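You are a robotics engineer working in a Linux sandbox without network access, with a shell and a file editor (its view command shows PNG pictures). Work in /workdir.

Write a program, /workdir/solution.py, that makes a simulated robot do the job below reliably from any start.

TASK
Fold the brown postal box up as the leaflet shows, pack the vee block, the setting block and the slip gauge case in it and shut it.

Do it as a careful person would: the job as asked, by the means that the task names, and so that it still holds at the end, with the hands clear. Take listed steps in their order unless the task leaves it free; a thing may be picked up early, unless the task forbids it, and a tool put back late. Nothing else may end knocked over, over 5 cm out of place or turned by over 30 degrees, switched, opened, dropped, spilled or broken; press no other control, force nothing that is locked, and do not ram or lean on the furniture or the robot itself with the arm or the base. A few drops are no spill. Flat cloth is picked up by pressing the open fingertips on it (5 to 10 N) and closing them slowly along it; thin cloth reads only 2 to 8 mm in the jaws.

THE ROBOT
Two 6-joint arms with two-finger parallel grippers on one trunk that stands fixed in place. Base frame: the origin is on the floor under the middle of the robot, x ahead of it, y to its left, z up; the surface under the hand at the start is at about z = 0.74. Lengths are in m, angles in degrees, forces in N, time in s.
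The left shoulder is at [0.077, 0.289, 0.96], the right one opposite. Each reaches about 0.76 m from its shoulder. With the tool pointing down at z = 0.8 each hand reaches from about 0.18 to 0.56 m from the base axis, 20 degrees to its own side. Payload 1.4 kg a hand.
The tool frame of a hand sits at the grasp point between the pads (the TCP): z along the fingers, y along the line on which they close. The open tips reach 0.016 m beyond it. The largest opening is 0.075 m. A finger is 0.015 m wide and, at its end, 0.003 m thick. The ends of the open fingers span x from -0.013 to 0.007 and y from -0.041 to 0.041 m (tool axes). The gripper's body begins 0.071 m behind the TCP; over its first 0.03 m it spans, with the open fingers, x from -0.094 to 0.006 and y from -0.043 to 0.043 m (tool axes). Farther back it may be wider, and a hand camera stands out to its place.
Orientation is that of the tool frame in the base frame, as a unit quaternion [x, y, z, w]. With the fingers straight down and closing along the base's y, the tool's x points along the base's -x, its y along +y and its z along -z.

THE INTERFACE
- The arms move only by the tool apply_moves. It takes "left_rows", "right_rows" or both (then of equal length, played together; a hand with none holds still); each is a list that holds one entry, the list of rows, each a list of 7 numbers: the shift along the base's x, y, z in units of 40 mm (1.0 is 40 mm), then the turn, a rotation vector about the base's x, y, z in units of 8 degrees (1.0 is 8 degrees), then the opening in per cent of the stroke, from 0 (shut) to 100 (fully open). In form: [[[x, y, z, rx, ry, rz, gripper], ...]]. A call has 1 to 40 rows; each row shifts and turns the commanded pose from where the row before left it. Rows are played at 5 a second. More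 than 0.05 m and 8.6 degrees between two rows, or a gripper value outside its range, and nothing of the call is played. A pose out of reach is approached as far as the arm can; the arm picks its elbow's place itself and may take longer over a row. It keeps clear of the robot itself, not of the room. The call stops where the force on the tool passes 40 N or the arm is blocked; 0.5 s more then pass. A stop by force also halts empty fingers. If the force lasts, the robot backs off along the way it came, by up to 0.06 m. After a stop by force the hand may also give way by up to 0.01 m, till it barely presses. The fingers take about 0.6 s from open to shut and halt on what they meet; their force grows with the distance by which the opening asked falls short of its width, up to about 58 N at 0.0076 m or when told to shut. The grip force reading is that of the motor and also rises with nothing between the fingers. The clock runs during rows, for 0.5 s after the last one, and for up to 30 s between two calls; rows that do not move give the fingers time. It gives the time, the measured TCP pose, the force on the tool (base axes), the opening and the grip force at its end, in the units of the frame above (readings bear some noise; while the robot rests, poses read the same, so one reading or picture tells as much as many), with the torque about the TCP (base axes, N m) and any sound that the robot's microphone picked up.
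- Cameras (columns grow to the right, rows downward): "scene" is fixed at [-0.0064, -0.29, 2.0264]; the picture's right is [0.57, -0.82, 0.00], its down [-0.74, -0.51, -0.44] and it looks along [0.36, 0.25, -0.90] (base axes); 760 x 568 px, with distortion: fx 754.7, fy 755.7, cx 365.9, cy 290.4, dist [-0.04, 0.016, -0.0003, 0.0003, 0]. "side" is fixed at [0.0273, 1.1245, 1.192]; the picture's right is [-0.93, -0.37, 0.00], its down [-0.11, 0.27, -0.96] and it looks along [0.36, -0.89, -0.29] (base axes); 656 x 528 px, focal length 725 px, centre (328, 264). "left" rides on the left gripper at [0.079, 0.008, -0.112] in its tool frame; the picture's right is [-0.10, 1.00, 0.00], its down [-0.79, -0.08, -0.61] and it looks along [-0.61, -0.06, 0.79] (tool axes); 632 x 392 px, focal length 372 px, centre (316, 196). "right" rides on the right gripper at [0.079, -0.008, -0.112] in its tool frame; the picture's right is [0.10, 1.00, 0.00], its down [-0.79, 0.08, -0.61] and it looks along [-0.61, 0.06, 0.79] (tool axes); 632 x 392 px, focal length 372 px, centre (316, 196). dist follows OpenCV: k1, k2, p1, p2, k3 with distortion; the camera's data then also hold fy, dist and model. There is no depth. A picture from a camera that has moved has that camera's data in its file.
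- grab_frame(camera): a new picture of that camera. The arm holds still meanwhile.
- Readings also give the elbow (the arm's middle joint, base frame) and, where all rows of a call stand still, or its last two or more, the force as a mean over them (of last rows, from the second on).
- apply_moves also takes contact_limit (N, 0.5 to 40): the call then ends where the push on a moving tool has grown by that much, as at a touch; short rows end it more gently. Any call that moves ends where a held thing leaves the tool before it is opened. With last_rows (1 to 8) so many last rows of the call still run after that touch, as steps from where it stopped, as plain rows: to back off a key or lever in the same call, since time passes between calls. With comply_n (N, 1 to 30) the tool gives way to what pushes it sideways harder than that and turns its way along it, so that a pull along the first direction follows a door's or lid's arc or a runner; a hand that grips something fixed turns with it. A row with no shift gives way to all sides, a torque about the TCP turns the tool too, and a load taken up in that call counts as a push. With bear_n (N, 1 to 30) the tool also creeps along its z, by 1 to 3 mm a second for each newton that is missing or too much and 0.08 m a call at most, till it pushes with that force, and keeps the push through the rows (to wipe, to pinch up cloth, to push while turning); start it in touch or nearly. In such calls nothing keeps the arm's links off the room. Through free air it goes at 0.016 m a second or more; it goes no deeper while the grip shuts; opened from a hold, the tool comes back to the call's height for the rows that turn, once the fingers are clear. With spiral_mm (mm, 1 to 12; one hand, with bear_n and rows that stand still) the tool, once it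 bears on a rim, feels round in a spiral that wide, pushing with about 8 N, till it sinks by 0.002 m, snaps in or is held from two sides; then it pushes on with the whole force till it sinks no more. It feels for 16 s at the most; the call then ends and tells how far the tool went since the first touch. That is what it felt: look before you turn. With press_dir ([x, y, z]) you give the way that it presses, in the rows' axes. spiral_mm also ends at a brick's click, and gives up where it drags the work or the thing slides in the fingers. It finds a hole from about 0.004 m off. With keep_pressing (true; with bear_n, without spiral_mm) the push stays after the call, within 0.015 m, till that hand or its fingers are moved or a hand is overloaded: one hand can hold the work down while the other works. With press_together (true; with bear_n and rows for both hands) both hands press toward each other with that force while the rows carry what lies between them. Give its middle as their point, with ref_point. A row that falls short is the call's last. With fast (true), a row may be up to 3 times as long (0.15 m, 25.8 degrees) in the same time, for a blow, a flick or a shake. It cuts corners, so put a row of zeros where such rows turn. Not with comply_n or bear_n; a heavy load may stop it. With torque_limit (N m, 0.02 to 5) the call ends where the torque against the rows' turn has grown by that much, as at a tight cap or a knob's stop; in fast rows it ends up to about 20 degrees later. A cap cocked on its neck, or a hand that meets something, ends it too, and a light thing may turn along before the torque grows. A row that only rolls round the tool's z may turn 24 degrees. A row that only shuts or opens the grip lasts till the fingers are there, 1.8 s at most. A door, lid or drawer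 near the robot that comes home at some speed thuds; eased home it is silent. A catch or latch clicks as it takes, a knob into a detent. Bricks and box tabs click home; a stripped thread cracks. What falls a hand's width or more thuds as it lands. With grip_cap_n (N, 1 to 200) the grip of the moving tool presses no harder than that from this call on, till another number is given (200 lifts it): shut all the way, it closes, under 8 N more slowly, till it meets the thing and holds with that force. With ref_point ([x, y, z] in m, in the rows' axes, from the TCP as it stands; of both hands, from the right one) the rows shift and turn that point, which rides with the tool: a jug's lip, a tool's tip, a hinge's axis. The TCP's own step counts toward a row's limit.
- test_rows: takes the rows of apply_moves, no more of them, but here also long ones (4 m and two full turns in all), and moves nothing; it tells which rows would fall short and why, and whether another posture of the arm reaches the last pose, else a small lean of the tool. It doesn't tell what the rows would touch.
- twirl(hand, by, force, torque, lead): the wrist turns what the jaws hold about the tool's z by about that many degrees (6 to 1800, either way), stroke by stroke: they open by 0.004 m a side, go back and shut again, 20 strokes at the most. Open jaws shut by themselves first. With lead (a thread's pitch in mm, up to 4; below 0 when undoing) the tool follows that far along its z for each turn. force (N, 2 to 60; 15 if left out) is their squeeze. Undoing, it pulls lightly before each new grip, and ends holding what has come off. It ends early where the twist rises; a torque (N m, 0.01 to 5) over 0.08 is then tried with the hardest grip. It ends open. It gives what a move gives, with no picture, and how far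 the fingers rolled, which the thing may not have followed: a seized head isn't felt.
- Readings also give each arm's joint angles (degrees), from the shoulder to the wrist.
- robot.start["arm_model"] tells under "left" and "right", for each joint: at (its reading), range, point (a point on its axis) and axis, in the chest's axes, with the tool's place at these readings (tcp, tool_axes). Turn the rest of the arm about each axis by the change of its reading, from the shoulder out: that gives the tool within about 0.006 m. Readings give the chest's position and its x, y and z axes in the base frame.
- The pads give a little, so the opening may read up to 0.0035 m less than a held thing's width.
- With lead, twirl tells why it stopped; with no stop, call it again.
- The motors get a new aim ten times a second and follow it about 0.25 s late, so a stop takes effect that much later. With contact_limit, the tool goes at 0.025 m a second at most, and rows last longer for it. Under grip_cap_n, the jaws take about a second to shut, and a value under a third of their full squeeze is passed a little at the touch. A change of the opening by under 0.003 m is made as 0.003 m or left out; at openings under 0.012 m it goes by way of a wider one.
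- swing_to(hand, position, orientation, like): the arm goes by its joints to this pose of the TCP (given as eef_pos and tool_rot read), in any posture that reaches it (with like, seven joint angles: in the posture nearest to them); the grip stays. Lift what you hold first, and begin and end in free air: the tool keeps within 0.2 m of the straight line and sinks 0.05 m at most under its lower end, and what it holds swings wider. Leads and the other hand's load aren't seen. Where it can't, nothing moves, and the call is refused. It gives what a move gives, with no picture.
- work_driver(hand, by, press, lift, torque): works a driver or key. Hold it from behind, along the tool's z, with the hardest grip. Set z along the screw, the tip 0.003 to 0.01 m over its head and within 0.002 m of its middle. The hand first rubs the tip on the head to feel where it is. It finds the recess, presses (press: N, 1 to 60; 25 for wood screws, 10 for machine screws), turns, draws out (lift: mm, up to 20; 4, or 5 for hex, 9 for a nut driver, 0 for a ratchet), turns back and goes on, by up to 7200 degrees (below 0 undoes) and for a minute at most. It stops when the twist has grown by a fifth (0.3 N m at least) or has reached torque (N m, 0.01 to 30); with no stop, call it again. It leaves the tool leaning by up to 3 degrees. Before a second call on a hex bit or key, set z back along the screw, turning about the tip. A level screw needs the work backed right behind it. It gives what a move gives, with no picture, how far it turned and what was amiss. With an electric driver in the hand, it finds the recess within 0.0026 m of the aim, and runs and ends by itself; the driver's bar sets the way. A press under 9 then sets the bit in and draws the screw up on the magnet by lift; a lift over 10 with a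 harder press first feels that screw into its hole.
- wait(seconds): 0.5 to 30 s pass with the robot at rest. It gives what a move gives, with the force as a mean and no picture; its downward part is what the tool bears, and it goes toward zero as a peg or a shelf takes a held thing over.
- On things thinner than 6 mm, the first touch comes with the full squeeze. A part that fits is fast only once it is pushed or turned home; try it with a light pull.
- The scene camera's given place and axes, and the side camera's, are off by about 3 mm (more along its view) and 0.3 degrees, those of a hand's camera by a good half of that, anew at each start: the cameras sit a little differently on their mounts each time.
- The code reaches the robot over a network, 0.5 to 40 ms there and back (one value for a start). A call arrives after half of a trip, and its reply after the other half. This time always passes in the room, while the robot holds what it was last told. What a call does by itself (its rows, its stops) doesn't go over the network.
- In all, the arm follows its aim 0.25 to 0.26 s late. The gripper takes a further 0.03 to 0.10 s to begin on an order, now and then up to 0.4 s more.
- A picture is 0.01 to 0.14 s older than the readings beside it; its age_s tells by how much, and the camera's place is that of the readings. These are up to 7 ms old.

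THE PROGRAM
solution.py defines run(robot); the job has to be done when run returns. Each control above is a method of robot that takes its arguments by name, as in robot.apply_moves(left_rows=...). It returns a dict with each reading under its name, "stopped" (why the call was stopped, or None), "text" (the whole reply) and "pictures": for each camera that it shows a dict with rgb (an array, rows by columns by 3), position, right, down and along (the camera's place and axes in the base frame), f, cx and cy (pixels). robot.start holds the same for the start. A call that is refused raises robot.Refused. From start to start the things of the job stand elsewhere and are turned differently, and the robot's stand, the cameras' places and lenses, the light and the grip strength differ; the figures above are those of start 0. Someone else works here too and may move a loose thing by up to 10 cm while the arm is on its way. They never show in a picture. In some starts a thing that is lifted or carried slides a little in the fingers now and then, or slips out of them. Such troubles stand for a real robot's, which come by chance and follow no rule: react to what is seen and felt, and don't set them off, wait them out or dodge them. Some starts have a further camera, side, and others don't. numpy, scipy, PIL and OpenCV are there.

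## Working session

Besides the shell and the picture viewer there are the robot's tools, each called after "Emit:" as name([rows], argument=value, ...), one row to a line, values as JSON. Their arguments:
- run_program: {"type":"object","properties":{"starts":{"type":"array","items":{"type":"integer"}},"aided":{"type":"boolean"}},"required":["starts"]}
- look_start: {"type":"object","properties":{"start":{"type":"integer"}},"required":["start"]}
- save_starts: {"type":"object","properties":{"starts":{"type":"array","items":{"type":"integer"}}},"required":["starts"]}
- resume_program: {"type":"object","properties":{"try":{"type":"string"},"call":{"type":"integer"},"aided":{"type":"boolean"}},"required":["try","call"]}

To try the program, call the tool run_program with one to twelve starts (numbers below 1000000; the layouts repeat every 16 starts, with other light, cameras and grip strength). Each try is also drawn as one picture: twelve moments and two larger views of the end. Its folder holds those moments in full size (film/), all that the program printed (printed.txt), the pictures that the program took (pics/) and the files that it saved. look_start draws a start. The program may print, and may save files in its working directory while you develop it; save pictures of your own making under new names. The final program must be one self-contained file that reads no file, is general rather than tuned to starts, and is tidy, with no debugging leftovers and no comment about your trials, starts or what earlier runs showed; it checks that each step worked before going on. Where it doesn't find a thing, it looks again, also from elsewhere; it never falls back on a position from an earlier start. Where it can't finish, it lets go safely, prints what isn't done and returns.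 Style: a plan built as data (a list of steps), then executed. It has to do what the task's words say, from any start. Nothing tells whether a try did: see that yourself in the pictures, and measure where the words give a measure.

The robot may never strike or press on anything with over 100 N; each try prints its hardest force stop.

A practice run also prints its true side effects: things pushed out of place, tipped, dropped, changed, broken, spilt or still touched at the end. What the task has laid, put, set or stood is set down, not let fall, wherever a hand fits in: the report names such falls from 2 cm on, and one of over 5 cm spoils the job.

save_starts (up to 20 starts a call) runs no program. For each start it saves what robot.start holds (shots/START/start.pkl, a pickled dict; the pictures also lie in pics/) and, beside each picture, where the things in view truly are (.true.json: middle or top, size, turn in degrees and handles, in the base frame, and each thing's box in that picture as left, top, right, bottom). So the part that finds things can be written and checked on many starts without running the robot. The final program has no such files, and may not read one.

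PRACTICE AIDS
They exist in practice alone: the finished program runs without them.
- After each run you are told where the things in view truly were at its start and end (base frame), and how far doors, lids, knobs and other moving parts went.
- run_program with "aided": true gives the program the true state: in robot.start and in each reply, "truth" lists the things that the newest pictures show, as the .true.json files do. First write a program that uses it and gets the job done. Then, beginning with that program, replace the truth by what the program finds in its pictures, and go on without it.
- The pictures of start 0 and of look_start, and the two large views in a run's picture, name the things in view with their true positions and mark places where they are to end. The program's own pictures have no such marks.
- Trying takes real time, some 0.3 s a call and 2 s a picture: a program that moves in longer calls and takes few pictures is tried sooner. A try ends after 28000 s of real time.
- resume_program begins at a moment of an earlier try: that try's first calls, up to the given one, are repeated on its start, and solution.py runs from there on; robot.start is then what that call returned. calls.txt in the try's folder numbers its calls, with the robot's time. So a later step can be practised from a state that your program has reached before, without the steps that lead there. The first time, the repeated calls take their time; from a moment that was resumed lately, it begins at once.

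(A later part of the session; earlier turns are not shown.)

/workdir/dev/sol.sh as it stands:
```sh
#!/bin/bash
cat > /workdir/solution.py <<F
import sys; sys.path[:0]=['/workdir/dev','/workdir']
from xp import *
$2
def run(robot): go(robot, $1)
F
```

View /workdir/v/a.png

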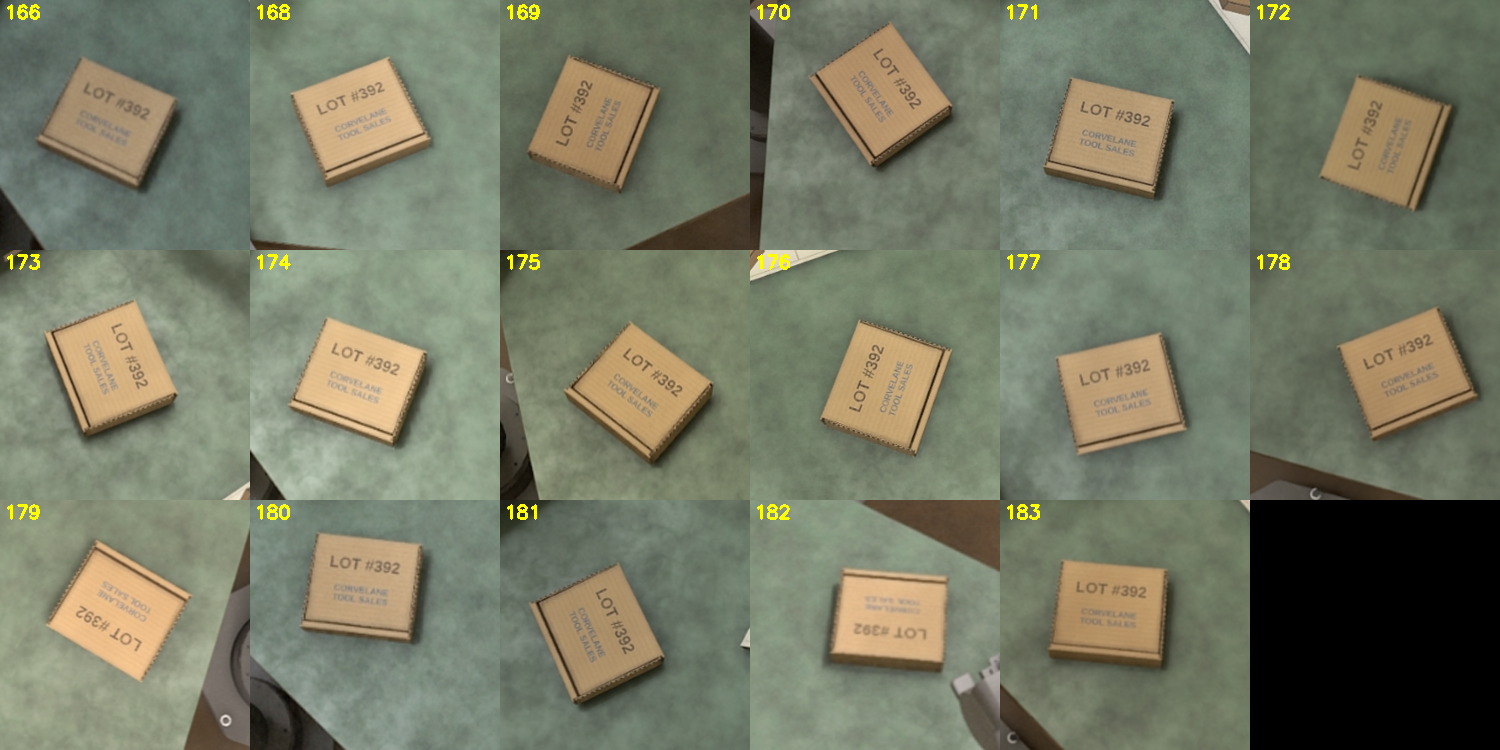

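```bash
cd /workdir && cmp solution.py dev/old/run177/solution.py && dev/sol.sh "" && cat solution.py && cat dev/brief.py && sed -n 1,62p dev/xp.py | cut -c1-260
```

```text
import sys; sys.path[:0]=['/workdir/dev','/workdir']
from xp import *

def run(robot): go(robot, )
"""compact summary of run logs: python3 dev/brief.py RUN..."""
import sys,glob,re
for r in sys.argv[1:]:
  for d in sorted(glob.glob('/workdir/runs/%03d_*'%int(r))):
    L=open(d+'/log.txt').read().split('\n'); blocks=[]
    for l in L:
        if re.match(r'\d+ ',l): blocks.append([l])
        elif blocks: blocks[-1].append(l)
    print('==',d[14:],L[-2][:100])
    for b,n in zip(blocks,blocks[1:]+[['end']]):
        again=n[0].split()[0]==b[0].split()[0] or (n[0]=='end' and 'LEFT []' not in L[-2]) or (n[0]!='end' and int(n[0].split()[0])<int(b[0].split()[0]))
        odd=[l for l in b[1:] if (': ' in l and 'click' not in l)]
        if odd or (again and not ('pack' in b[0] and 'set_aside' in b[1])):
            print(' ',re.sub(r' +t=\S+| real.*','',b[0]),'|',' '.join(re.sub(r' room.*?#',' #',re.sub(r'\S*ways |box\(-?[01],-?[01],-?[01]\) ','',l.strip()))[:110] for l in b[1:] if l.strip() and not l.startswith(('LEFT','  TEXT stop'))))
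"""development harness: logging subclass of Packer; AIDED uses the truth for the box"""
from job import *
import job, pickle, time
np.set_printoptions(precision=1,suppress=True,linewidth=200)
TN={'left side':'side-','right side':'side+','left back ear':'back ear-','right back ear':'back ear+','left front ear':'front ear-','right front ear':'front ear+','back wall':'back','front wall':'front','lid':'lid','lid flap':'flap','wall top':'top','inner wal
SH={'side-':'s-','side+':'s+','front ear-':'fe-','front ear+':'fe+','back ear-':'be-','back ear+':'be+','front':'fr','top':'tp','inner':'in','back':'bk','lid':'lid','flap':'fl','wing-':'w-','wing+':'w+'}
FINE=[]; FILM=[]
def tangles(T): return {TN[t['name'][17:]]:t['now'] for t in T if t['name'][17:] in TN}
def tthing(T,n='brown postal box'):
    b=[t for t in T if t['name']==n]
    return np.array([*b[0]['centre'][:2],rad(b[0]['yaw']+90*(n=='vee block'))]) if b else None
def ints(a): return '('+','.join('%.0f'%x for x in a).replace('-0,','0,')+')'
def overlay(W,v):
    W.aim(v); pts,px,n,sw,free=W.edges(v); im=(255*(v.rgb[...,::-1]/255.)**.7).astype(np.uint8)
    for (x,y),f in zip(px,free): cv2.circle(im,(int(round(x)),int(round(y))),1,(255,0,0) if f else (0,0,255),-1)
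    return im
def push(arm):
    p,R,points,axes=arm.chain.forward(arm.q)
    return np.linalg.lstsq(np.cross(axes,p+TIP*R[:,2]-points)/STIFFNESS[:,None],arm.goal-arm.q,rcond=None)[0]
def _restore(c,d):
    c.__dict__.update(d)
    if 'ahead' not in d: c.old=True; c.ahead=c.inverse(c.foot+[.32,0,.8],DOWN)[0]
Chain.__setstate__=_restore
def world(chains,x,P,table):
    """a World from saved x, P, also of the old model"""
    W=World(chains); W.table=table; T=np.eye(len(x))
    for h in HANDS:
        if getattr(chains[h],'old',0): f=W.at[h+' foot'].start; T[f:f+3,W.at[h+' joints']]=chains[h].jacobian(chains[h].ahead)[:3]
    W.x,W.P=T@x,T@P@T.T; return W
def log(*a):
    with open('log.txt','a') as f: print(*a,file=f)
job.print=lambda *a:log(*[re.sub(r' \(the readings are.*|the force on the tool passed its ','',str(x)) for x in a])
class X(Packer):
    n=0; mock=False; aided=False; detail=(); step=''; index=0
    def __init__(s,robot):
        super().__init__(robot); s.T={}; s.shown={}; s.t0=time.time(); s.batch=[]; s.peak=0
    def note(s,reply):
        for t in reply.get('truth') or []: s.T[t['name']]=t
    @property
    def truth(s): return list(s.T.values())
    def take(s,reply):
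        super().take(reply); s.note(reply); s.peak=max([s.peak]+[np.linalg.norm(reply[h+'_ft_force']) for h in HANDS])
        for l in reply.get('text','').split('\n'):
            if l.strip() and not s.mock and not ('passed its limit' in l) and not l.startswith(('left joints','right joints','stops so','head pan','left_','right_','t:','chest','truth')): log('  TEXT',l[:200])
    def view(s,c,reply=None):
        reply=reply or s.robot.grab_frame(camera=c); s.note(reply); v=super().view(c,reply); s.n+=1; v.n=s.n
        if not s.mock:
            p=dict(reply['pictures'][c]); p['rgb']=cv2.imencode('.png',p['rgb'])[1]
            pickle.dump(dict(name=c,pic=p,q=v.q,cast=v.cast,clear=np.packbits(v.clear>0),truth=s.truth,x=s.world.x.copy(),P=s.world.P.copy(),step=s.step,t=s.reply['t']),open(f'v{s.n:03d}.pk','wb'))
        return v
    def true_state(s):
        x=s.state(**tangles(s.truth)); b=tthing(s.truth)
        if b is not None: b[2]=x[2]+wrap(b[2]-x[2]); x[:3]=b
        return x
    def diff(s,a,b,least=1.5):
        Rb=Rz(deg(b[2])); d=a-b
        return 'box%s'%ints([*(Rb.T@[*d[:2],0])[:2]*1000,deg(d[2])]),[k for k in SH if abs(deg(d[3+CREASES.index(k)]))>least]
    def st(s,tag,*hs):
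        Rb,tb=s.world.box(); A=tangles(s.truth); ch=[k for k in SH if k in A and abs(A[k]-s.shown.get(k,0))>1.5]; s.shown.update({k:A[k] for k in ch})
        log(tag,*[f"{h[0]} d{ints(Rb.T@(s.measured(h).tip-s.wanted(h).tip)*1000)} F{ints(Rb.T@push(s.arms[h]))} g{s.arms[h].opening*1000:.0f}/{s.reply[h+'_finger_force']:.0f} a{ints(deg(Rb.T@unspin(s.measured(h).R@s.wanted(h).R.T)))}"+(" R"+ints(Rb.T@s.reply[h
    def play(s,hand,way,**o):
        f0=np.array(s.reply[hand+'_ft_force']); Rb,tb=s.world.box(); loc=lambda k:ints(Rb.T@(k.tip-tb)*1000); a=loc(s.measured(hand))
```

Emit:
run_program(starts=[176,181,170,183], aided=true)

```text
start 176: the program ran to its end; ended at 1172 s after 502 calls; force stops 0; side effects: none; picture: runs/179_start176/film.png
truly, at the start (base frame, m): brown postal box middle [0.37, 0.101, 0.741], turned 39.0 degrees; vee block middle [0.513, -0.14, 0.752], turned -109.0 degrees; brown postal box inside top [0.369, 0.102, 0.743], turned 39.0 degrees; setting block middle [0.63, -0.214, 0.75], turned -19.0 degrees; slip gauge case middle [0.442, -0.224, 0.751], turned 87.0 degrees; brown postal box left back ear middle [0.236, 0.108, 0.741], turned to 0.0 degrees (shut 90.0, open 0.0); brown postal box left side middle [0.292, 0.038, 0.741], turned to 0.0 degrees (shut 90.0, open 0.0); brown postal box back wall middle [0.314, 0.171, 0.741], turned to -0.0 degrees (shut 90.0, open 0.0); brown postal box left lid wing middle [0.188, 0.183, 0.741], turned to 0.0 degrees (shut 90.0, open 0.0); brown postal box left front ear middle [0.349, -0.034, 0.741], turned to 0.0 degrees (shut 90.0, open 0.0); brown postal box lid middle [0.26, 0.238, 0.741], turned to 0.0 degrees (shut 90.0, open 0.0); brown postal box front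 wall middle [0.427, 0.03, 0.741], turned to -0.0 degrees (shut 90.0, open 0.0); brown postal box right back ear middle [0.393, 0.233, 0.741], turned to 0.0 degrees (shut 90.0, open 0.0); brown postal box wall top middle [0.441, 0.012, 0.741], turned to 0.0 degrees (shut 90.0, open 0.0); brown postal box inner wall middle [0.455, -0.005, 0.741], turned to 0.0 degrees (shut 90.0, open 0.0); brown postal box right side middle [0.449, 0.163, 0.741], turned to 0.0 degrees (shut 90.0, open 0.0)
truly, at the end (base frame, m): brown postal box middle [0.397, 0.07, 0.741], turned -12.0 degrees; vee block middle [0.428, 0.034, 0.755], turned -102.0 degrees; brown postal box inside top [0.398, 0.071, 0.743], turned -12.0 degrees; setting block middle [0.36, 0.049, 0.753], turned -13.0 degrees; slip gauge case middle [0.399, 0.105, 0.754], turned -11.0 degrees; brown postal box left back ear middle [0.354, 0.149, 0.759], turned to 89.4 degrees (shut 90.0, open 0.0); brown postal box back wall middle [0.413, 0.141, 0.761], turned to 86.8 degrees (shut 90.0, open 0.0); brown postal box left lid wing middle [0.324, 0.091, 0.764], turned to 93.4 degrees (shut 90.0, open 0.0); brown postal box left side middle [0.318, 0.087, 0.761], turned to 92.0 degrees (shut 90.0, open 0.0); brown postal box wall top middle [0.383, 0.003, 0.779], turned to 92.1 degrees (shut 90.0, open 0.0); brown postal box right back ear middle [0.47, 0.124, 0.759], turned to 89.4 degrees (shut 90.0, open 0.0); brown postal box lid middle [0.399, 0.077, 0.778], turned to 94.4 degrees (shut 90.0, open 0.0); brown postal box front wall middle [0.382, -0.001, 0.761], turned to 89.2 degrees (shut 90.0, open 0.0); brown postal box left front ear middle [0.327, 0.015, 0.759], turned to 89.5 degrees (shut 90.0, open 0.0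); brown postal box inner wall middle [0.384, 0.006, 0.76], turned to 86.8 degrees (shut 90.0, open 0.0); brown postal box lid flap middle [0.384, 0.011, 0.762], turned to 84.8 degrees (shut 90.0, open 0.0)
truly, parts that move: brown postal box left back ear turns from 90 (shut) to 0 (open) degrees: 0 at the start, -39.3 to 89.4 on the way, 89.4 at the end; brown postal box left side turns from 90 (shut) to 0 (open) degrees: 0 at the start, -0.8 to 151.2 on the way, 92 at the end; brown postal box back wall turns from 90 (shut) to 0 (open) degrees: -0 at the start, -0.1 to 90.7 on the way, 86.8 at the end; brown postal box left lid wing turns from 90 (shut) to 0 (open) degrees: 0 at the start, -0.1 to 138.4 on the way, 93.4 at the end; brown postal box left front ear turns from 90 (shut) to 0 (open) degrees: 0 at the start, -40.5 to 90 on the way, 89.5 at the end; brown postal box lid turns from 90 (shut) to 0 (open) degrees: 0 at the start, -0.2 to 94.4 on the way, 94.4 at the end; brown postal box front wall turns from 90 (shut) to 0 (open) degrees: -0 at the start, -0 to 90.7 on the way, 89.2 at the end; brown postal box right back ear turns from 90 (shut) to 0 (open) degrees: 0 at the start, -70 to 89.4 on the way, 89.4 at the end
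left: []

start 181: the program ran to its end; ended at 1167 s after 523 calls; force stops 1, the hardest at 40 N; side effects: none; picture: runs/179_start181/film.png
truly, at the start (base frame, m): brown postal box middle [0.327, 0.159, 0.741], turned 156.0 degrees; vee block middle [0.552, 0.074, 0.752], turned 115.0 degrees; brown postal box inside top [0.326, 0.157, 0.743], turned 156.0 degrees; setting block middle [0.387, -0.158, 0.75], turned -143.0 degrees; slip gauge case middle [0.68, 0.029, 0.751], turned -40.0 degrees; brown postal box inner wall middle [0.382, 0.283, 0.741], turned to 0.0 degrees (shut 90.0, open 0.0); brown postal box wall top middle [0.373, 0.262, 0.741], turned to -0.0 degrees (shut 90.0, open 0.0); brown postal box front wall middle [0.364, 0.242, 0.741], turned to -0.0 degrees (shut 90.0, open 0.0); brown postal box left front ear middle [0.456, 0.202, 0.741], turned to -0.0 degrees (shut 90.0, open 0.0); brown postal box right front ear middle [0.272, 0.284, 0.741], turned to 0.0 degrees (shut 90.0, open 0.0); brown postal box lid flap middle [0.223, -0.076, 0.741], turned to 0.0 degrees (shut 90.0, open 0.0); brown postal box lid middle [0.255, -0.002, 0.741], turned to -0.0 degrees (shut 90.0, open 0.0); brown postal box left lid wing middle [0.338, -0.041, 0.741], turned to 0.0 degrees (shut 90.0, open 0.0); brown postal box left side middle [0.419, 0.118, 0.741], turned to 0.0 degrees (shut 90.0, open 0.0); brown postal box right side middle [0.235, 0.2, 0.741], turned to 0.0 degrees (shut 90.0, open 0.0); box leaflet middle [0.566, 0.438, 0.873], turned -69.0 degrees
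truly, at the end (base frame, m): brown postal box middle [0.4, 0.069, 0.741], turned -13.0 degrees; vee block middle [0.43, 0.035, 0.755], turned 77.0 degrees; brown postal box inside top [0.4, 0.07, 0.743], turned -13.0 degrees; setting block middle [0.365, 0.052, 0.753], turned 167.0 degrees; slip gauge case middle [0.407, 0.104, 0.754], turned -13.0 degrees; box leaflet middle [0.566, 0.438, 0.873], turned -69.0 degrees; brown postal box left back ear middle [0.358, 0.149, 0.759], turned to 89.4 degrees (shut 90.0, open 0.0); brown postal box back wall middle [0.416, 0.139, 0.761], turned to 86.9 degrees (shut 90.0, open 0.0); brown postal box left lid wing middle [0.326, 0.091, 0.762], turned to 91.2 degrees (shut 90.0, open 0.0); brown postal box left side middle [0.321, 0.087, 0.761], turned to 92.0 degrees (shut 90.0, open 0.0); brown postal box wall top middle [0.384, 0.002, 0.779], turned to 89.8 degrees (shut 90.0, open 0.0); brown postal box front wall middle [0.383, -0.001, 0.761], turned to 89.2 degrees (shut 90.0, open 0.0); brown postal box lid middle [0.401, 0.076, 0.776], turned to 95.9 degrees (shut 90.0, open 0.0); brown postal box left front ear middle [0.328, 0.015, 0.759], turned to 89.5 degrees (shut 90.0, open 0.0); brown postal box inner wall middle [0.385, 0.006, 0.761], turned to 89.2 degrees (shut 90.0, open 0.0); brown postal box lid flap middle [0.386, 0.01, 0.758], turned to 83.4 degrees (shut 90.0, open 0.0)
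truly, parts that move: brown postal box inner wall turns from 90 (shut) to 0 (open) degrees: 0 at the start, 0 to 112.1 on the way, 89.2 at the end; brown postal box wall top turns from 90 (shut) to 0 (open) degrees: -0 at the start, -0 to 97.9 on the way, 89.8 at the end; brown postal box front wall turns from 90 (shut) to 0 (open) degrees: -0 at the start, -0 to 90.7 on the way, 89.2 at the end; brown postal box left front ear turns from 90 (shut) to 0 (open) degrees: -0 at the start, -41 to 92.9 on the way, 89.5 at the end; brown postal box right front ear turns from 90 (shut) to 0 (open) degrees: 0 at the start, -68.9 to 92.9 on the way, 89.5 at the end; brown postal box lid flap turns from 90 (shut) to 0 (open) degrees: 0 at the start, -1.5 to 107.3 on the way, 83.4 at the end; brown postal box lid turns from 90 (shut) to 0 (open) degrees: -0 at the start, -0.9 to 95.9 on the way, 95.9 at the end; brown postal box left lid wing turns from 90 (shut) to 0 (open) degrees: 0 at the start, 0 to 135.9 on the way, 91.2 at the end
left: []

start 170: the program ran to its end; ended at 1275 s after 570 calls; force stops 1, the hardest at 40 N; side effects: none; picture: runs/179_start170/film.png
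truly, at the start (base frame, m): brown postal box middle [0.454, 0.24, 0.741], turned -18.0 degrees; vee block middle [0.722, 0.026, 0.752], turned 140.0 degrees; brown postal box inside top [0.455, 0.242, 0.743], turned -18.0 degrees; setting block middle [0.466, -0.09, 0.75], turned 66.0 degrees; slip gauge case middle [0.558, 0.012, 0.751], turned 5.0 degrees; brown postal box left front ear middle [0.33, 0.184, 0.741], turned to 0.0 degrees (shut 90.0, open 0.0); brown postal box left side middle [0.358, 0.271, 0.741], turned to 0.0 degrees (shut 90.0, open 0.0); brown postal box front wall middle [0.426, 0.154, 0.741], turned to -0.0 degrees (shut 90.0, open 0.0); brown postal box wall top middle [0.419, 0.132, 0.741], turned to 0.0 degrees (shut 90.0, open 0.0); brown postal box inner wall middle [0.412, 0.112, 0.741], turned to 0.0 degrees (shut 90.0, open 0.0); brown postal box left back ear middle [0.387, 0.357, 0.741], turned to 0.0 degrees (shut 90.0, open 0.0); brown postal box back wall middle [0.482, 0.326, 0.741], turned to -0.0 degrees (shut 90.0, open 0.0); brown postal box right front ear middle [0.521, 0.122, 0.741], turned to 0.0 degrees (shut 90.0, open 0.0); brown postal box right side middle [0.55, 0.209, 0.741], turned to 0.0 degrees (shut 90.0, open 0.0); brown postal box left lid wing middle [0.423, 0.438, 0.741], turned to 0.0 degrees (shut 90.0, open 0.0); brown postal box right back ear middle [0.577, 0.295, 0.741], turned to 0.0 degrees (shut 90.0, open 0.0)
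truly, at the end (base frame, m): brown postal box middle [0.402, 0.129, 0.741], turned 3.0 degrees; vee block middle [0.44, 0.109, 0.755], turned -178.0 degrees; brown postal box inside top [0.402, 0.131, 0.743], turned 3.0 degrees; setting block middle [0.375, 0.098, 0.753], turned 3.0 degrees; slip gauge case middle [0.409, 0.167, 0.754], turned 3.0 degrees; brown postal box left back ear middle [0.339, 0.194, 0.76], turned to 89.3 degrees (shut 90.0, open 0.0); brown postal box back wall middle [0.398, 0.201, 0.761], turned to 86.8 degrees (shut 90.0, open 0.0); brown postal box right back ear middle [0.458, 0.2, 0.76], turned to 89.2 degrees (shut 90.0, open 0.0); brown postal box lid middle [0.401, 0.136, 0.778], turned to 94.4 degrees (shut 90.0, open 0.0); brown postal box left lid wing middle [0.325, 0.13, 0.764], turned to 94.0 degrees (shut 90.0, open 0.0); brown postal box left side middle [0.321, 0.125, 0.761], turned to 91.8 degrees (shut 90.0, open 0.0); brown postal box right lid wing middle [0.478, 0.137, 0.764], turned to 93.0 degrees (shut 90.0, open 0.0); brown postal box right side middle [0.483, 0.133, 0.761], turned to 89.8 degrees (shut 90.0, open 0.0); brown postal box wall top middle [0.405, 0.06, 0.779], turned to 92.0 degrees (shut 90.0, open 0.0); brown postal box lid flap middle [0.405, 0.069, 0.762], turned to 84.9 degrees (shut 90.0, open 0.0); brown postal box left front ear middle [0.348, 0.058, 0.76], turned to 89.5 degrees (shut 90.0, open 0.0)
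truly, parts that move: brown postal box left front ear turns from 90 (shut) to 0 (open) degrees: 0 at the start, -71.1 to 90 on the way, 89.5 at the end; brown postal box left side turns from 90 (shut) to 0 (open) degrees: 0 at the start, -0.7 to 158.3 on the way, 91.8 at the end; brown postal box front wall turns from 90 (shut) to 0 (open) degrees: -0 at the start, -0.1 to 90.7 on the way, 89.2 at the end; brown postal box wall top turns from 90 (shut) to 0 (open) degrees: 0 at the start, 0 to 97.8 on the way, 92 at the end; brown postal box inner wall turns from 90 (shut) to 0 (open) degrees: 0 at the start, 0 to 113.5 on the way, 86.9 at the end; brown postal box left back ear turns from 90 (shut) to 0 (open) degrees: 0 at the start, -72.6 to 89.3 on the way, 89.3 at the end; brown postal box back wall turns from 90 (shut) to 0 (open) degrees: -0 at the start, -0.4 to 90.7 on the way, 86.8 at the end; brown postal box right front ear turns from 90 (shut) to 0 (open) degrees: 0 at the start, -35 to 127.7 on the way, 89.5 at the end
left: []

start 183: the program ran to its end; ended at 1160 s after 516 calls; force stops 0; side effects: none; picture: runs/179_start183/film.png
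truly, at the start (base frame, m): brown postal box middle [0.376, 0.185, 0.741], turned -56.0 degrees; vee block middle [0.565, -0.147, 0.752], turned -65.0 degrees; brown postal box inside top [0.377, 0.186, 0.743], turned -56.0 degrees; setting block middle [0.505, -0.09, 0.75], turned 25.0 degrees; slip gauge case middle [0.554, 0.016, 0.751], turned 26.0 degrees; brown postal box front wall middle [0.301, 0.134, 0.741], turned to -0.0 degrees (shut 90.0, open 0.0); brown postal box wall top middle [0.282, 0.121, 0.741], turned to 0.0 degrees (shut 90.0, open 0.0); brown postal box inner wall middle [0.264, 0.109, 0.741], turned to 0.0 degrees (shut 90.0, open 0.0); brown postal box left front ear middle [0.244, 0.216, 0.741], turned to 0.0 degrees (shut 90.0, open 0.0); brown postal box left side middle [0.319, 0.268, 0.741], turned to 0.0 degrees (shut 90.0, open 0.0); brown postal box right front ear middle [0.356, 0.05, 0.741], turned to 0.0 degrees (shut 90.0, open 0.0); brown postal box right side middle [0.432, 0.102, 0.741], turned to 0.0 degrees (shut 90.0, open 0.0); brown postal box back wall middle [0.451, 0.236, 0.741], turned to -0.0 degrees (shut 90.0, open 0.0); brown postal box left back ear middle [0.394, 0.318, 0.741], turned to 0.0 degrees (shut 90.0, open 0.0); brown postal box right back ear middle [0.507, 0.152, 0.741], turned to 0.0 degrees (shut 90.0, open 0.0); brown postal box lid middle [0.522, 0.284, 0.741], turned to 0.0 degrees (shut 90.0, open 0.0)
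truly, at the end (base frame, m): brown postal box middle [0.395, 0.111, 0.741], turned -11.0 degrees; vee block middle [0.428, 0.079, 0.755], turned -101.0 degrees; brown postal box inside top [0.396, 0.113, 0.743], turned -11.0 degrees; setting block middle [0.362, 0.091, 0.753], turned -12.0 degrees; slip gauge case middle [0.403, 0.147, 0.754], turned -11.0 degrees; brown postal box left back ear middle [0.351, 0.19, 0.759], turned to 89.4 degrees (shut 90.0, open 0.0); brown postal box back wall middle [0.41, 0.182, 0.761], turned to 86.8 degrees (shut 90.0, open 0.0); brown postal box left lid wing middle [0.321, 0.131, 0.763], turned to 92.1 degrees (shut 90.0, open 0.0); brown postal box left side middle [0.316, 0.127, 0.761], turned to 92.0 degrees (shut 90.0, open 0.0); brown postal box lid middle [0.397, 0.118, 0.777], turned to 95.2 degrees (shut 90.0, open 0.0); brown postal box right back ear middle [0.468, 0.166, 0.76], turned to 89.3 degrees (shut 90.0, open 0.0); brown postal box right lid wing middle [0.471, 0.101, 0.763], turned to 93.0 degrees (shut 90.0, open 0.0); brown postal box right side middle [0.475, 0.095, 0.761], turned to 90.2 degrees (shut 90.0, open 0.0); brown postal box wall top middle [0.382, 0.044, 0.779], turned to 91.8 degrees (shut 90.0, open 0.0); brown postal box lid flap middle [0.384, 0.052, 0.76], turned to 84.1 degrees (shut 90.0, open 0.0); brown postal box inner wall middle [0.383, 0.047, 0.761], turned to 87.2 degrees (shut 90.0, open 0.0)
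truly, parts that move: brown postal box front wall turns from 90 (shut) to 0 (open) degrees: -0 at the start, -0.1 to 90.7 on the way, 89.2 at the end; brown postal box wall top turns from 90 (shut) to 0 (open) degrees: 0 at the start, 0 to 98.2 on the way, 91.8 at the end; brown postal box inner wall turns from 90 (shut) to 0 (open) degrees: 0 at the start, 0 to 111 on the way, 87.2 at the end; brown postal box left front ear turns from 90 (shut) to 0 (open) degrees: 0 at the start, -39.7 to 90 on the way, 89.5 at the end; brown postal box left side turns from 90 (shut) to 0 (open) degrees: 0 at the start, 0 to 147.6 on the way, 92 at the end; brown postal box right front ear turns from 90 (shut) to 0 (open) degrees: 0 at the start, -32.4 to 91.1 on the way, 89.5 at the end; brown postal box right side turns from 90 (shut) to 0 (open) degrees: 0 at the start, 0 to 147.5 on the way, 90.2 at the end; brown postal box back wall turns from 90 (shut) to 0 (open) degrees: -0 at the start, -0.1 to 90.7 on the way, 86.8 at the end
left: []
```

```bash
cd /workdir && cp dev/old/run177/solution.py solution.py; python3 dev/brief.py 179 | cut -c1-420; for s in 181 170; do echo == $s; grep -n -B7 -A5 "limit at 40" runs/179_start$s/log.txt | cut -c1-200; done
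```

```text
== 179_start170 LEFT [] t=1275 real=1207
  1 lift the back ear- call=25 | move_box.by_touch left #0 (455,241,-18) => i17 box(0,5,-4) peak 7 left #18 (401,195,-22) => i21 be-=5 peak 24 | err be-+5
  4 crease the side- call=97 | left #14 (407,149,-55) STOP l rows 82  (-71,0,10) -> (-39,0,9) cmd (-51,6,-18) F0 (2,2,-2) F (5,3,4) q (20,49,88,56,99,59) g28 crease the side-: stopped in row 18 (left hand): limit at 40 N => i42 box(29,7,3) s-=90 fe-=-35 be-=-19 peak 21
  5 lift the front ear+ call=112 | move_box.by_grip left #12 (428,128,-51) sight v46 corr (-2,3,0) => i47 peak 5 right #20 (380,172,-55) TEXT right hand out of reach, approached as far as the arm can: row 20 (row 20: the arm would meet the other a STOP r rows 27  (100,-83,5) -> (95,-16,39) cmd (85,-30,27) F0 (1,-6,1) F (-2,6,0) q (56,55,63,42,96,-68) g60 lift the front ear+: the right hand fell short TEXT right hand 
  11 turn the front ear- in call=206 | shifts.by_grip right slip gauge case #87 (401,152,-24) (557,16,186) -> (534,-175,14) => i82 peak 11 move_box.by_grip left #14 (401,152,-24) sight v86 corr (1,3,0) => i87 box(3,-1,0) peak 5 right #9 (403,191,32) => i91 box(2,0,1) fe-=80 peak 17
  18 roll the inner wall over call=317 | move_box.by_grip left #100 (409,174,17) => i121 box(-3,1,-0) peak 6 right #6 (397,89,31) TEXT heard: click, click => i125 box(1,-3,1) fr=89 tp=80 in=99 peak 27 | err tp+10 in-9
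  25 turn the wing- in call=399 | left #51 (403,87,31) sight v147 corr (3,0,-0) TEXT left hand out of reach, approached as far as the arm can: row 5 (row 5: the arm would meet the robot's bo STOP l rows 14  (-88,182,129) -> (-77,180,93) cmd (-89,180,130) F0 (2,-3,0) F (-1,1,3) q (57,-8,148,32,110,-40 turn the wing- in: the left hand fell short => i148 box(6,-1,0) peak 19
  30 pack the vee block call=471 | move_box.by_grip left #14 (399,116,33) => i173 box(3,1,1) peak 6 shifts.by_push right vee block #51 (403,131,3) sight v177 corr (0,0,3) (75,110) (694,-64,65) -> (603,8,242) => i179 peak 12
  33 shut the lid call=557 | left #10 (404,131,3) => i201 be+=89 bk=87 lid=94 fl=85 peak 7 | err fl+10
== 179_start176 LEFT [] t=1172 real=1123
  8 crease the side+ call=123 | right #2 (395,85,129) => i49 box(-4,-1,0) s+=87 be+=-29 peak 24
  10 turn the back ear+ in call=177 | left #7 (365,69,-16) => i71 be+=82 peak 18
  18 roll the inner wall over call=270 | right #0 (412,88,24) => i104 box(2,0,1) fr=89 tp=78 in=100 peak 24 | err tp+12 in-10
  33 shut the lid call=489 | left #10 (401,72,-12) => i174 bk=87 lid=94 fl=85 peak 7 | err fl+12
== 179_start181 LEFT [] t=1166 real=1110
  3 fold the side- over call=91 | left #15 (375,74,126) => i37 box(11,0,1) s-=64 peak 21
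  8 crease the side+ call=163 | left #14 (355,99,129) STOP l rows 82  (69,-1,11) -> (44,0,7) cmd (58,-8,-14) F0 (-3,-1,-2) F (-5,-2,4) q (28,41,103,49,93,67) g28 crease the side+: stopped in row 17 (left hand): limit at 40 N => i61 box(-26,-1,-3) s+=91 fe+=-15 be+=-36 peak 20
  18 roll the inner wall over call=290 | right #0 (409,108,24) TEXT heard: click, click => i108 fr=89 tp=80 in=99 peak 23 | err tp+10 in-9
  25 turn the wing- in call=362 | left #89 (413,109,25) sight v130 corr (0,3,1) => i131 box(30,-2,13) fl=-2 w-=56 peak 20
  32 pack the slip gauge case call=481 | shifts.by_push right slip gauge case #105 (403,69,-13) (90,110) (613,-60,140) -> (533,-151,-39) => i175 peak 13
== 179_start183 LEFT [] t=1160 real=1104
  18 roll the inner wall over call=270 | right #0 (402,108,15) => i102 box(2,2,1) fr=89 tp=79 in=100 peak 22 | err tp+11 in-10
  25 turn the wing- in call=332 | move_box.by_grip left #14 (406,110,16) => i119 box(2,-3,-0) peak 7 left #51 (404,68,28) TEXT left hand out of reach, approached as far as the arm can: row 5 (row 5: the arm would meet the robot's bo STOP l rows 14  (-85,186,125) -> (-74,182,90) cmd (-89,184,127) F0 (1,-4,0) F (-2,0,3) q (56,-6,148,28,109,-53 turn the wing- in: the left hand fell short => i123 box(3,0,-0) peak 18
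== 181
30-7 fold the side+ over  t=321.1 call=153 real=275
31-  Fold.do.ways left room 19 merit 116 #14 (355,99,129)
32-    sight v56 corr (-1,-3,-0)
33-    => i57 box(0,0,0) s+=71 peak 15
34-8 crease the side+  t=346.7 call=163 real=294
35-  Fold.do.ways left room 18 merit 116 #14 (355,99,129)
36-    STOP l rows 82  (69,-1,11) -> (44,0,7) cmd (58,-8,-14) F0 (-3,-1,-2) F (-5,-2,4) q (28,41,103,49,93,67) g28
37:crease the side+: stopped in row 17 (left hand): limit at 40 N
38-    => i61 box(-26,-1,-3) s+=91 fe+=-15 be+=-36 peak 20
39-9 turn the back ear- in  t=379.7 call=179 real=320
40-  move_box.by_grip left room 25 merit 116 #14 (371,80,126)
41-    => i66 box(1,1,1) peak 8
42-  Fold.do.ways right room 8 merit 95 #5 (400,92,52)
== 170
15-    => i34 box(-1,1,-0) s-=52 be-=-7 peak 26
16-3 fold the side- over  t=166.5 call=86 real=158
17-  Fold.do.ways left room 17 merit 116 #14 (406,149,-55)
18-    => i38 box(0,1,-0) s-=72 peak 17
19-4 crease the side-  t=193.1 call=97 real=178
20-  Fold.do.ways left room 15 merit 115 #14 (407,149,-55)
21-    STOP l rows 82  (-71,0,10) -> (-39,0,9) cmd (-51,6,-18) F0 (2,2,-2) F (5,3,4) q (20,49,88,56,99,59) g28
22:crease the side-: stopped in row 18 (left hand): limit at 40 N
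23-    => i42 box(29,7,3) s-=90 fe-=-35 be-=-19 peak 21
24-5 lift the front ear+  t=225.2 call=112 real=204
25-  move_box.by_grip left room 26 merit 116 #12 (428,128,-51)
26-    sight v46 corr (-2,3,0)
27-    => i47 box(-1,1,0) peak 5
```

```bash
cd /workdir && sed -n '/^def rakes/,/^def [a-z_]*(/p;/^def crimps/,/^def [a-z_]*(/p' dev/moves.py; sed -n '186,260p' dev/motion.py
```

```text
def crimps(ear, angles):
    """Sweep an ear round with one finger while the other keeps outside the side, then squeeze the two flat together."""
    hinge, axes = on_panel(ear, {PANELS[ear][0]: 90}, 0)
    out, inward = axes[:, 0], axes[:, 2]
    now = rad(angles[ear])

    def way(lean, tilt):
        R = about(out, lean) @ about(np.cross(UP, out), tilt) @ hand_axes(-UP, -out)

        def at(beyond, within, opening, push=(0, 0), **how):
            return pose(hinge - 5 * UP + beyond * out + within * inward, R, opening, np.sign(R[:, 1] @ inward),
                        push=push[0] * out + push[1] * inward, squeeze=8, **how)
        far = 36 + 0.4 * max(-tilt, 0)
        first = at(far, min(47 * math.sin(now) - 22, 0), 14)
        free, last = at(20, 20, 34, pause=1), at(-30, -24, 0).but(shift=6 * UP)
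        return 0.3 * abs(lean) + 0.2 * abs(tilt), [
            first.but(back=50), first, at(far, 0, 14, (0, 1)), at(far - 8, 16, 30, (-1, 1)), at(far / 2 - 10, 26, 42, (-1.5, 0)),
            at(-18, 22, 36, (-1.5, -1), pace=0.7), at(-24, 12, 18, (-1, 0), pace=0.4), at(-24, 5, 0, (-1, 0), pause=5),
            at(-24, 18, 30, pace=0.5), at(0, 24, 38), free, free.but(back=32), last.but(back=26), last,
            last.but(shift=17.5 * inward, push=3.5 * inward, pause=2), last, last.but(back=45)]
    return variants(way, lean=(-12, 0, 12), tilt=(-30, -15, 0, 15, 30))


def strokes(angles, stages, leanings, ending):
def rakes(name, length, anchor, top, angles):
    """Press one finger on the card inside a standing panel, and with the other bend the panel over to `top` degrees."""
    out, along = on_panel(name, {}, 0)[1].T[:2]
    raised = [{key: s * angles[key] for key in ('back', 'lid')} for s in ((1, 0.6, 0.3, 0) if 'wing' in name else (0,))]
    hold, first = min(length - 4, 0.6 * anchor), min(anchor, 60 - length * math.cos(rad(angles[name])))

    def way(place, tilt, camera):
        def at(lean, opening, down=0, inward=0, state={}, above=1.5, anchor=anchor, **how):
            R = about(out, tilt) @ about(np.cross(UP, out), -lean) @ hand_axes(-UP, camera * along)
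            tip = on_panel(name, state, -anchor, place, 1.5)[0] + (above - 1.5) * UP
            return pose(tip, R, opening, -np.sign(R[:, 1] @ out), push=-down * UP - inward * out, squeeze=22, **how)

        def over(angle, **how):
            span = anchor + hold * np.exp(1j * rad(angle))
            push = np.interp(angle, (125, 150, 175), (13, 21, 26)), np.interp(angle, (120, 170), (0, 5))
            return at(deg(np.angle(span)), abs(span), *push, **how)
        near = [at(3, 75, state=state, above=7, anchor=first) for state in raised]
        clear = [at(18, 75, state=state, above=8) for state in raised[::-1]]
        return 0.3 * abs(tilt) + 0.05 * abs(place), [
            near[0].but(shift=45 * UP), *near, near[-1].but(note='settle'), at(3, 75, above=6), at(3, 75, above=0), at(3, 75, 16, -2.5),
            at(3, anchor + 0.25 * length, 16, -1.5, pace=0.25, pause=2), at(18, 0.95 * anchor + 0.4 * length, 15, -1.5, pace=0.6),
            over(95, pace=0.5), over(120, pace=0.2), *[over(angle, pace=0.4, pause=1) for angle in range(135, top, 15)], over(top, pause=8),
            over(top - 20), at(26, 70, 14, -2, pace=0.3, pause=2), at(18, 75, 14, -2.5), *clear, clear[-1].but(shift=45 * UP)]
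    return variants(way, place=(-20, 0, 20), tilt=(-24, -12, 0, 12, 24), camera=(-1, 1))


def over(item, R):
    def play(self, hand, way, **options):
        """Play rows of (joint angles, opening)."""
        arm, idle, self.mover = self.arms[hand], self.arms[other(hand)], hand
        while way:
            rows = [arm.row(*step, 3 if 'fast' in options else 1) for step in way[:40]]
            self.take(self.robot.apply_moves(**{hand + '_rows': [rows]}, **options))
            stopped, held = self.reply['stopped'] or '', idle.key
            if stopped:
                arm.forget()
                idle.forget()
                if self.laden or 'left the tool' not in stopped:
                    raise Trouble(stopped)
                if held:
                    self.follow(idle.name, [held])
            elif 'out of reach' in self.reply['text']:
                arm.forget()
                raise Trouble(f'the {hand} hand fell short')
            row = re.search(r'row (\d+)', stopped)
            way = way[max(1, int(row[1])) if row else 40:]

    def follow(self, hand, keys):
        """Go through keys on straight lines."""
        rows = [self.wanted(hand)]
        for b in keys:
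            a = rows[-1]
            turn = unspin(b.R @ a.R.T)
            count = math.ceil(max(math.dist(a.tip, b.tip) / 0.012, deg(np.linalg.norm(turn)) / 5.5,
                                  math.dist(a.push, b.push) / 3, 0.01) / b.pace)
            rows += [Key(a.tip + s * (b.tip - a.tip), spin(s * turn) @ a.R, *(x + s * (y - x) for x, y in zip(a[2:4], b[2:4])))
                     for s in np.arange(1, count) / count] + [b] * (1 + b.pause)
        q, margin = self.joints(hand, rows[1:])
        if margin.min() < -2:
            raise Trouble(f'out of reach of the {hand} hand')
        self.play(hand, [(angles, key.opening) for angles, key in zip(q, rows[1:])], grip_cap_n=keys[-1].squeeze)
        self.arms[hand].key = keys[-1]

    def settle(self, hand):
        """Nudge the joints that friction holds off their goals."""
        arm = self.arms[hand]
        for _ in range(2):
            if np.linalg.norm(self.measured(hand).tip - self.key_at(hand, arm.goal).tip) < 0.0015:
                break
            miss = arm.goal - arm.q
            grow = np.where(miss * arm.lag > 0, np.minimum(np.abs(miss) / arm.friction(arm.q), 1), 0)
            arm.lag = np.where(np.abs(miss) > rad(0.12), np.sign(miss) * (1 + grow), 0)
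            self.play(hand, [(arm.goal, arm.grip)] * 2)

    def trim(self, hand):
        """Make up for the sag under a load."""
        goal, shift = self.wanted(hand), np.zeros(3)
        for _ in range(3):
            miss = goal.tip - self.offset - self.measured(hand).tip
            if np.linalg.norm(miss) < 0.003:
                break
            shift += 0.8 * miss
            self.follow(hand, [goal._replace(tip=goal.tip + shift, pause=1)])
        self.offset = self.offset + shift

    def feel(self, hand):
        """Take over where the edge that a finger pushes on has turned out to be."""
        way = unit(self.wanted(hand).push * [1, 1, 0])
        self.offset = way * np.clip((self.measured(hand).tip - self.wanted(hand).tip) @ way, -0.008, 0.008)

    def borne(self, hand):
        if self.measured(hand).tip[2] < self.wanted(hand).tip[2] - 0.011:
            raise Trouble('the fingers missed the wall')

    def pinched(self, hand):
        if not 0.0007 < self.arms[hand].opening < 0.012:
            raise Trouble('the fingers did not close on the card')

    def doubled(self, hand):
        if self.arms[hand].opening > 0.027 or self.measured(hand).tip[2] > self.wanted(hand).tip[2] + 0.018:
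            raise Trouble('the inner wall did not come down')
```

```bash
cd /workdir && for s in 170 183; do grep -A14 -m1 "^25 turn the wing" runs/179_start$s/log.txt | cut -c1-230; done; grep -A16 -m1 "^5 lift the front" runs/179_start170/log.txt | cut -c1-230; sed -n '144,185p;330,397p' dev/motion.py; grep -h -o "TEXT [a-z]* hand out of reach.*" runs/1[4-7]*/log.txt | sed 's/.*(row [0-9]*: //; s/.*(rows [0-9 to,]*: //' | cut -c1-50 | sort | uniq -c | sort -rn | head
```

```text
25 turn the wing- in  t=915.6 call=399 real=813
  Fold.do.ways left room 4 merit 100 #51 (403,87,31)
    sight v147 corr (3,0,-0)
  TEXT left hand out of reach, approached as far as the arm can: row 5 (row 5: the arm would meet the robot's body; short by 0.007 m and 0.0 degrees)
    STOP l rows 14  (-88,182,129) -> (-77,180,93) cmd (-89,180,130) F0 (2,-3,0) F (-1,1,3) q (57,-8,148,32,110,-40) g60
turn the wing- in: the left hand fell short
    => i148 box(6,-1,0) peak 19
25 turn the wing- in  t=942.5 call=412 real=837
  Fold.do.ways left room 4 merit 99 #83 (406,88,31)
    => i152 box(1,0,1) w-=68 peak 19
26 turn the wing+ in  t=978.1 call=426 real=877
  Fold.do.ways left room 20 merit 111 #75 (407,88,32)
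    => i156 box(1,0,-0) w+=68 peak 18
27 turn the flap in  t=1013.0 call=440 real=917
  Fold.do.ways left room 18 merit 111 #192 (407,89,32)
25 turn the wing- in  t=764.2 call=332 real=678
  move_box.by_grip left room 26 merit 116 #14 (406,110,16)
    => i119 box(2,-3,-0) peak 7
  Fold.do.ways left room 6 merit 101 #51 (404,68,28)
  TEXT left hand out of reach, approached as far as the arm can: row 5 (row 5: the arm would meet the robot's body; short by 0.008 m and 0.0 degrees)
    STOP l rows 14  (-85,186,125) -> (-74,182,90) cmd (-89,184,127) F0 (1,-4,0) F (-2,0,3) q (56,-6,148,28,109,-53) g60
turn the wing- in: the left hand fell short
    => i123 box(3,0,-0) peak 18
25 turn the wing- in  t=810.5 call=354 real=719
  Fold.do.ways left room 4 merit 99 #83 (406,69,28)
    => i127 box(19,-5,7) fl=-2 w-=59 peak 19
26 turn the wing+ in  t=845.2 call=368 real=758
  move_box.by_grip right room 20 merit 116 #12 (425,74,35)
    => i132 box(2,2,1) peak 7
  Fold.do.ways left room 18 merit 108 #74 (401,73,21)
5 lift the front ear+  t=225.2 call=112 real=204
  move_box.by_grip left room 26 merit 116 #12 (428,128,-51)
    sight v46 corr (-2,3,0)
    => i47 box(-1,1,0) peak 5
  Fold.do.ways right room 16 merit 106 #20 (380,172,-55)
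  TEXT right hand out of reach, approached as far as the arm can: row 20 (row 20: the arm would meet the other arm; short by 0.015 m and 2.0 degrees)
    STOP r rows 27  (100,-83,5) -> (95,-16,39) cmd (85,-30,27) F0 (1,-6,1) F (-2,6,0) q (56,55,63,42,96,-68) g60
lift the front ear+: the right hand fell short
  TEXT right hand out of reach, approached as far as the arm can: row 5 (row 5: the arm would meet the other arm; short by 0.029 m and 2.0 degrees)
    STOP r rows 9  (95,-16,39) -> (96,-17,38) cmd (95,-16,39) F0 (-2,6,0) F (-2,4,-0) q (56,56,63,42,96,-68) g74
    => i51 box(0,0,-0) fe+=67 peak 24
6 haul the side+ up  t=289.3 call=138 real=257
  Fold.do.ways right room 18 merit 105 #39 (381,172,-55)
    => i55 box(0,0,0) s+=52 fe+=-6 peak 26
7 fold the side+ over  t=325.6 call=151 real=290
  Fold.do.ways left room 21 merit 116 #15 (381,172,-55)
    => i59 box(-1,1,0) s+=73 peak 20
    def balls(self, hand, q=None, opening=None):
        arm = self.arms[hand]
        q, opening = (arm.q, arm.opening) if q is None else (q, opening)
        return arm_balls(arm.chain, self.world.arm(hand, q), opening)

    def told_balls(self, hand, q, opening):
        """The arm as the robot's own guard against collisions sees it."""
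        chain = self.arms[hand].chain
        return arm_balls(chain, chain.forward(q), opening)

    def claim(self, hand):
        """The room that an arm takes now."""
        return np.stack([self.balls(hand), self.told_balls(hand, self.arms[hand].goal, self.arms[hand].grip)])

    def gaps(self, hand, asked, opening, partner=None, centres=None, box=None, touch=None):
        """Room to spare, in mm, for each row of joint angles. The fingers may meet the panels in `touch`."""
        told = self.told_balls(hand, asked, opening)
        centres = self.balls(hand, asked, opening) if centres is None else centres
        column = self.arms[hand].chain.foot + [[0, 0, 0.8], [0, 0, 1.0]]
        (Rb, tb), placed = box or (self.world.box(), fold(self.world.angles()))
        far = BALL_DEPTH > (0 if touch is None else 0.05)
        apart, radii = centres[:, far], RADII[far]
        gaps = {'table': apart[..., 2] - radii - TABLE_Z + 0.002,
                'box': panel_gaps(placed, (apart - tb) @ Rb) - radii + 0.004,
                'chest': np.minimum(block_gaps(CHEST, told) - 0.021, block_gaps(CHEST, centres) - 0.005) - RADII,
                'shoulder': (block_gaps(column, told) - RADII)[:, :HAND_COUNT] - 0.075,
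                'upper arm': np.linalg.norm(told[:, HAND_COUNT - 1, None] - told[:, -2:], axis=-1) - 0.085}
        if touch is not None:
            near = ~far & (BALL_DEPTH > 0.005)
            others = [name for name in NAMES if name not in touch]
            gaps['fingers'] = 3 * (panel_gaps(placed, (centres[:, near] - tb) @ Rb, others) - RADII[near])
            low = centres[..., 2] < TABLE_Z + 0.008
            gaps['edge'] = np.where(low, inside(self.world.table, centres[..., :2]) - 0.004, 1)
        if self.bounds is not None:
            gaps['walls'] = inside(self.bounds, centres[:, COARSE, :2]) - RADII[COARSE] + ROOMY / 1000
        for name, (R, t, bounds) in self.blocks.items():
            gap = block_gaps(bounds, (centres - t) @ R) - RADII
            gaps[name] = gap - 0.012 if name == 'leaflet' else 2 * gap
        if partner is not None:
            gaps['other arm'] = arm_gaps(centres, told, partner)[:, None]
        return {name: 1000 * gap.min(-1) for name, gap in gaps.items()}

    def park(self, hand):
        if self.arms[hand].key is not LOOKOUTS[hand]:
            self.travel(hand, LOOKOUTS[hand])

    def rate(self, hand, options, box, touch, partner=None):
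        """The room, in mm or degrees, that a hand has in each way of doing a thing, and the room that it takes."""
        (Rb, tb), claims = box[0], [None] * len(options)
        tip, R, opening, push = (np.array([[key[i] for key in keys] for _, keys in options]) for i in range(4))
        tip, R = tip @ Rb.T + tb, Rb @ R
        asked, margin = self.solve(hand, tip, R, push @ Rb.T)
        room = np.where(np.abs(np.diff(asked[..., 5], axis=1)).max(1, initial=0) < 2.6, margin.min(1), -90)
        for i, q in zip(np.flatnonzero(room > 0), self.readings(hand, tip[room > 0], R[room > 0])[0]):
            centres = self.balls(hand, q, opening[i])
            gaps = self.gaps(hand, asked[i], opening[i], partner, centres, box, touch)
            room[i] = min(room[i], *(gap.min() for gap in gaps.values()))
            claims[i] = np.concatenate([centres, self.told_balls(hand, asked[i], opening[i])])
        return room, claims

    def choose(self, options, holds=None, hands=HANDS, frame=None, angles=None, touch=NAMES):
        """The best of several (cost, keys in the box's frame) ways to do one thing, and to hold the box meanwhile."""
        box = (frame or self.world.box(), fold({**self.world.angles(), **(angles or {})}))
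        best, chance = Choice(-np.inf, -np.inf, None, None, []), np.random.default_rng(self.failures)
        for hand in hands:
            idle = other(hand)
            costs = [cost for cost, _ in options] + min(self.failures, 2) * chance.uniform(0, 4, len(options))
            q = self.joints(idle, [LOOKOUTS[idle]])[0][0]
            waiting = None if holds else np.stack([self.balls(idle, q, STROKE), self.told_balls(idle, q, STROKE)])
            room, claims = self.rate(hand, options, box, touch, waiting)
            worth = merit(room, costs)
            order = np.argsort(-worth)
            if not holds or worth.max() <= 0:
                best = max(best, Choice(worth.max(), room[order[0]], hand, order[0], []))
                continue
            own, taken = self.rate(idle, holds, box, ())
            free = np.flatnonzero(own > 0)
            held = np.array([[half[-1] for half in np.split(taken[k], 2)] for k in free])
            for i in order[:40 * bool(len(free))]:
                if worth[i] <= max(best.merit, 0):
                    break
                left = np.minimum(np.minimum(own[free], room[i]), 1000 * arm_gaps(held[:, 0], held[:, 1], claims[i]))
                both = merit(left, [costs[i] + holds[k][0] for k in free])
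                k = both.argmax()
                if both[k] > best.merit:
                    best = Choice(both[k], left[k], hand, i, holds[free[k]][1])
        return best


class Choice(NamedTuple):
    merit: float
    room: float
    hand: str
    index: int
    hold: list


def arm_gaps(centres, told, partner):
    """The room between rows of one arm's postures and all that the other claims, truly and to the robot's guard."""
    gaps = []
    for mine, theirs, spare in zip((centres, told), np.split(partner, 2), (0.008, 0.018)):
        between = cdist(mine[:, COARSE].reshape(-1, 3), theirs[:, COARSE].reshape(-1, 3))
        between = (between - np.tile(RADII[COARSE], len(theirs))).min(1).reshape(len(mine), -1)
        gaps.append((between - RADII[COARSE]).min(1) - spare)
    return np.minimum(*gaps)


def merit(room, cost):
    """Above zero where there is room at all."""
    return np.where(room > 0, 100 + np.minimum(room, ROOMY) - cost, room)
      4 the arm would meet the robot's body; short by 0.00
      1 the arm would meet the other arm; short by 0.029 m
      1 the arm would meet the other arm; short by 0.027 m
      1 the arm would meet the other arm; short by 0.015 m
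      1 the arm would meet the other arm; short by 0.013 m
```

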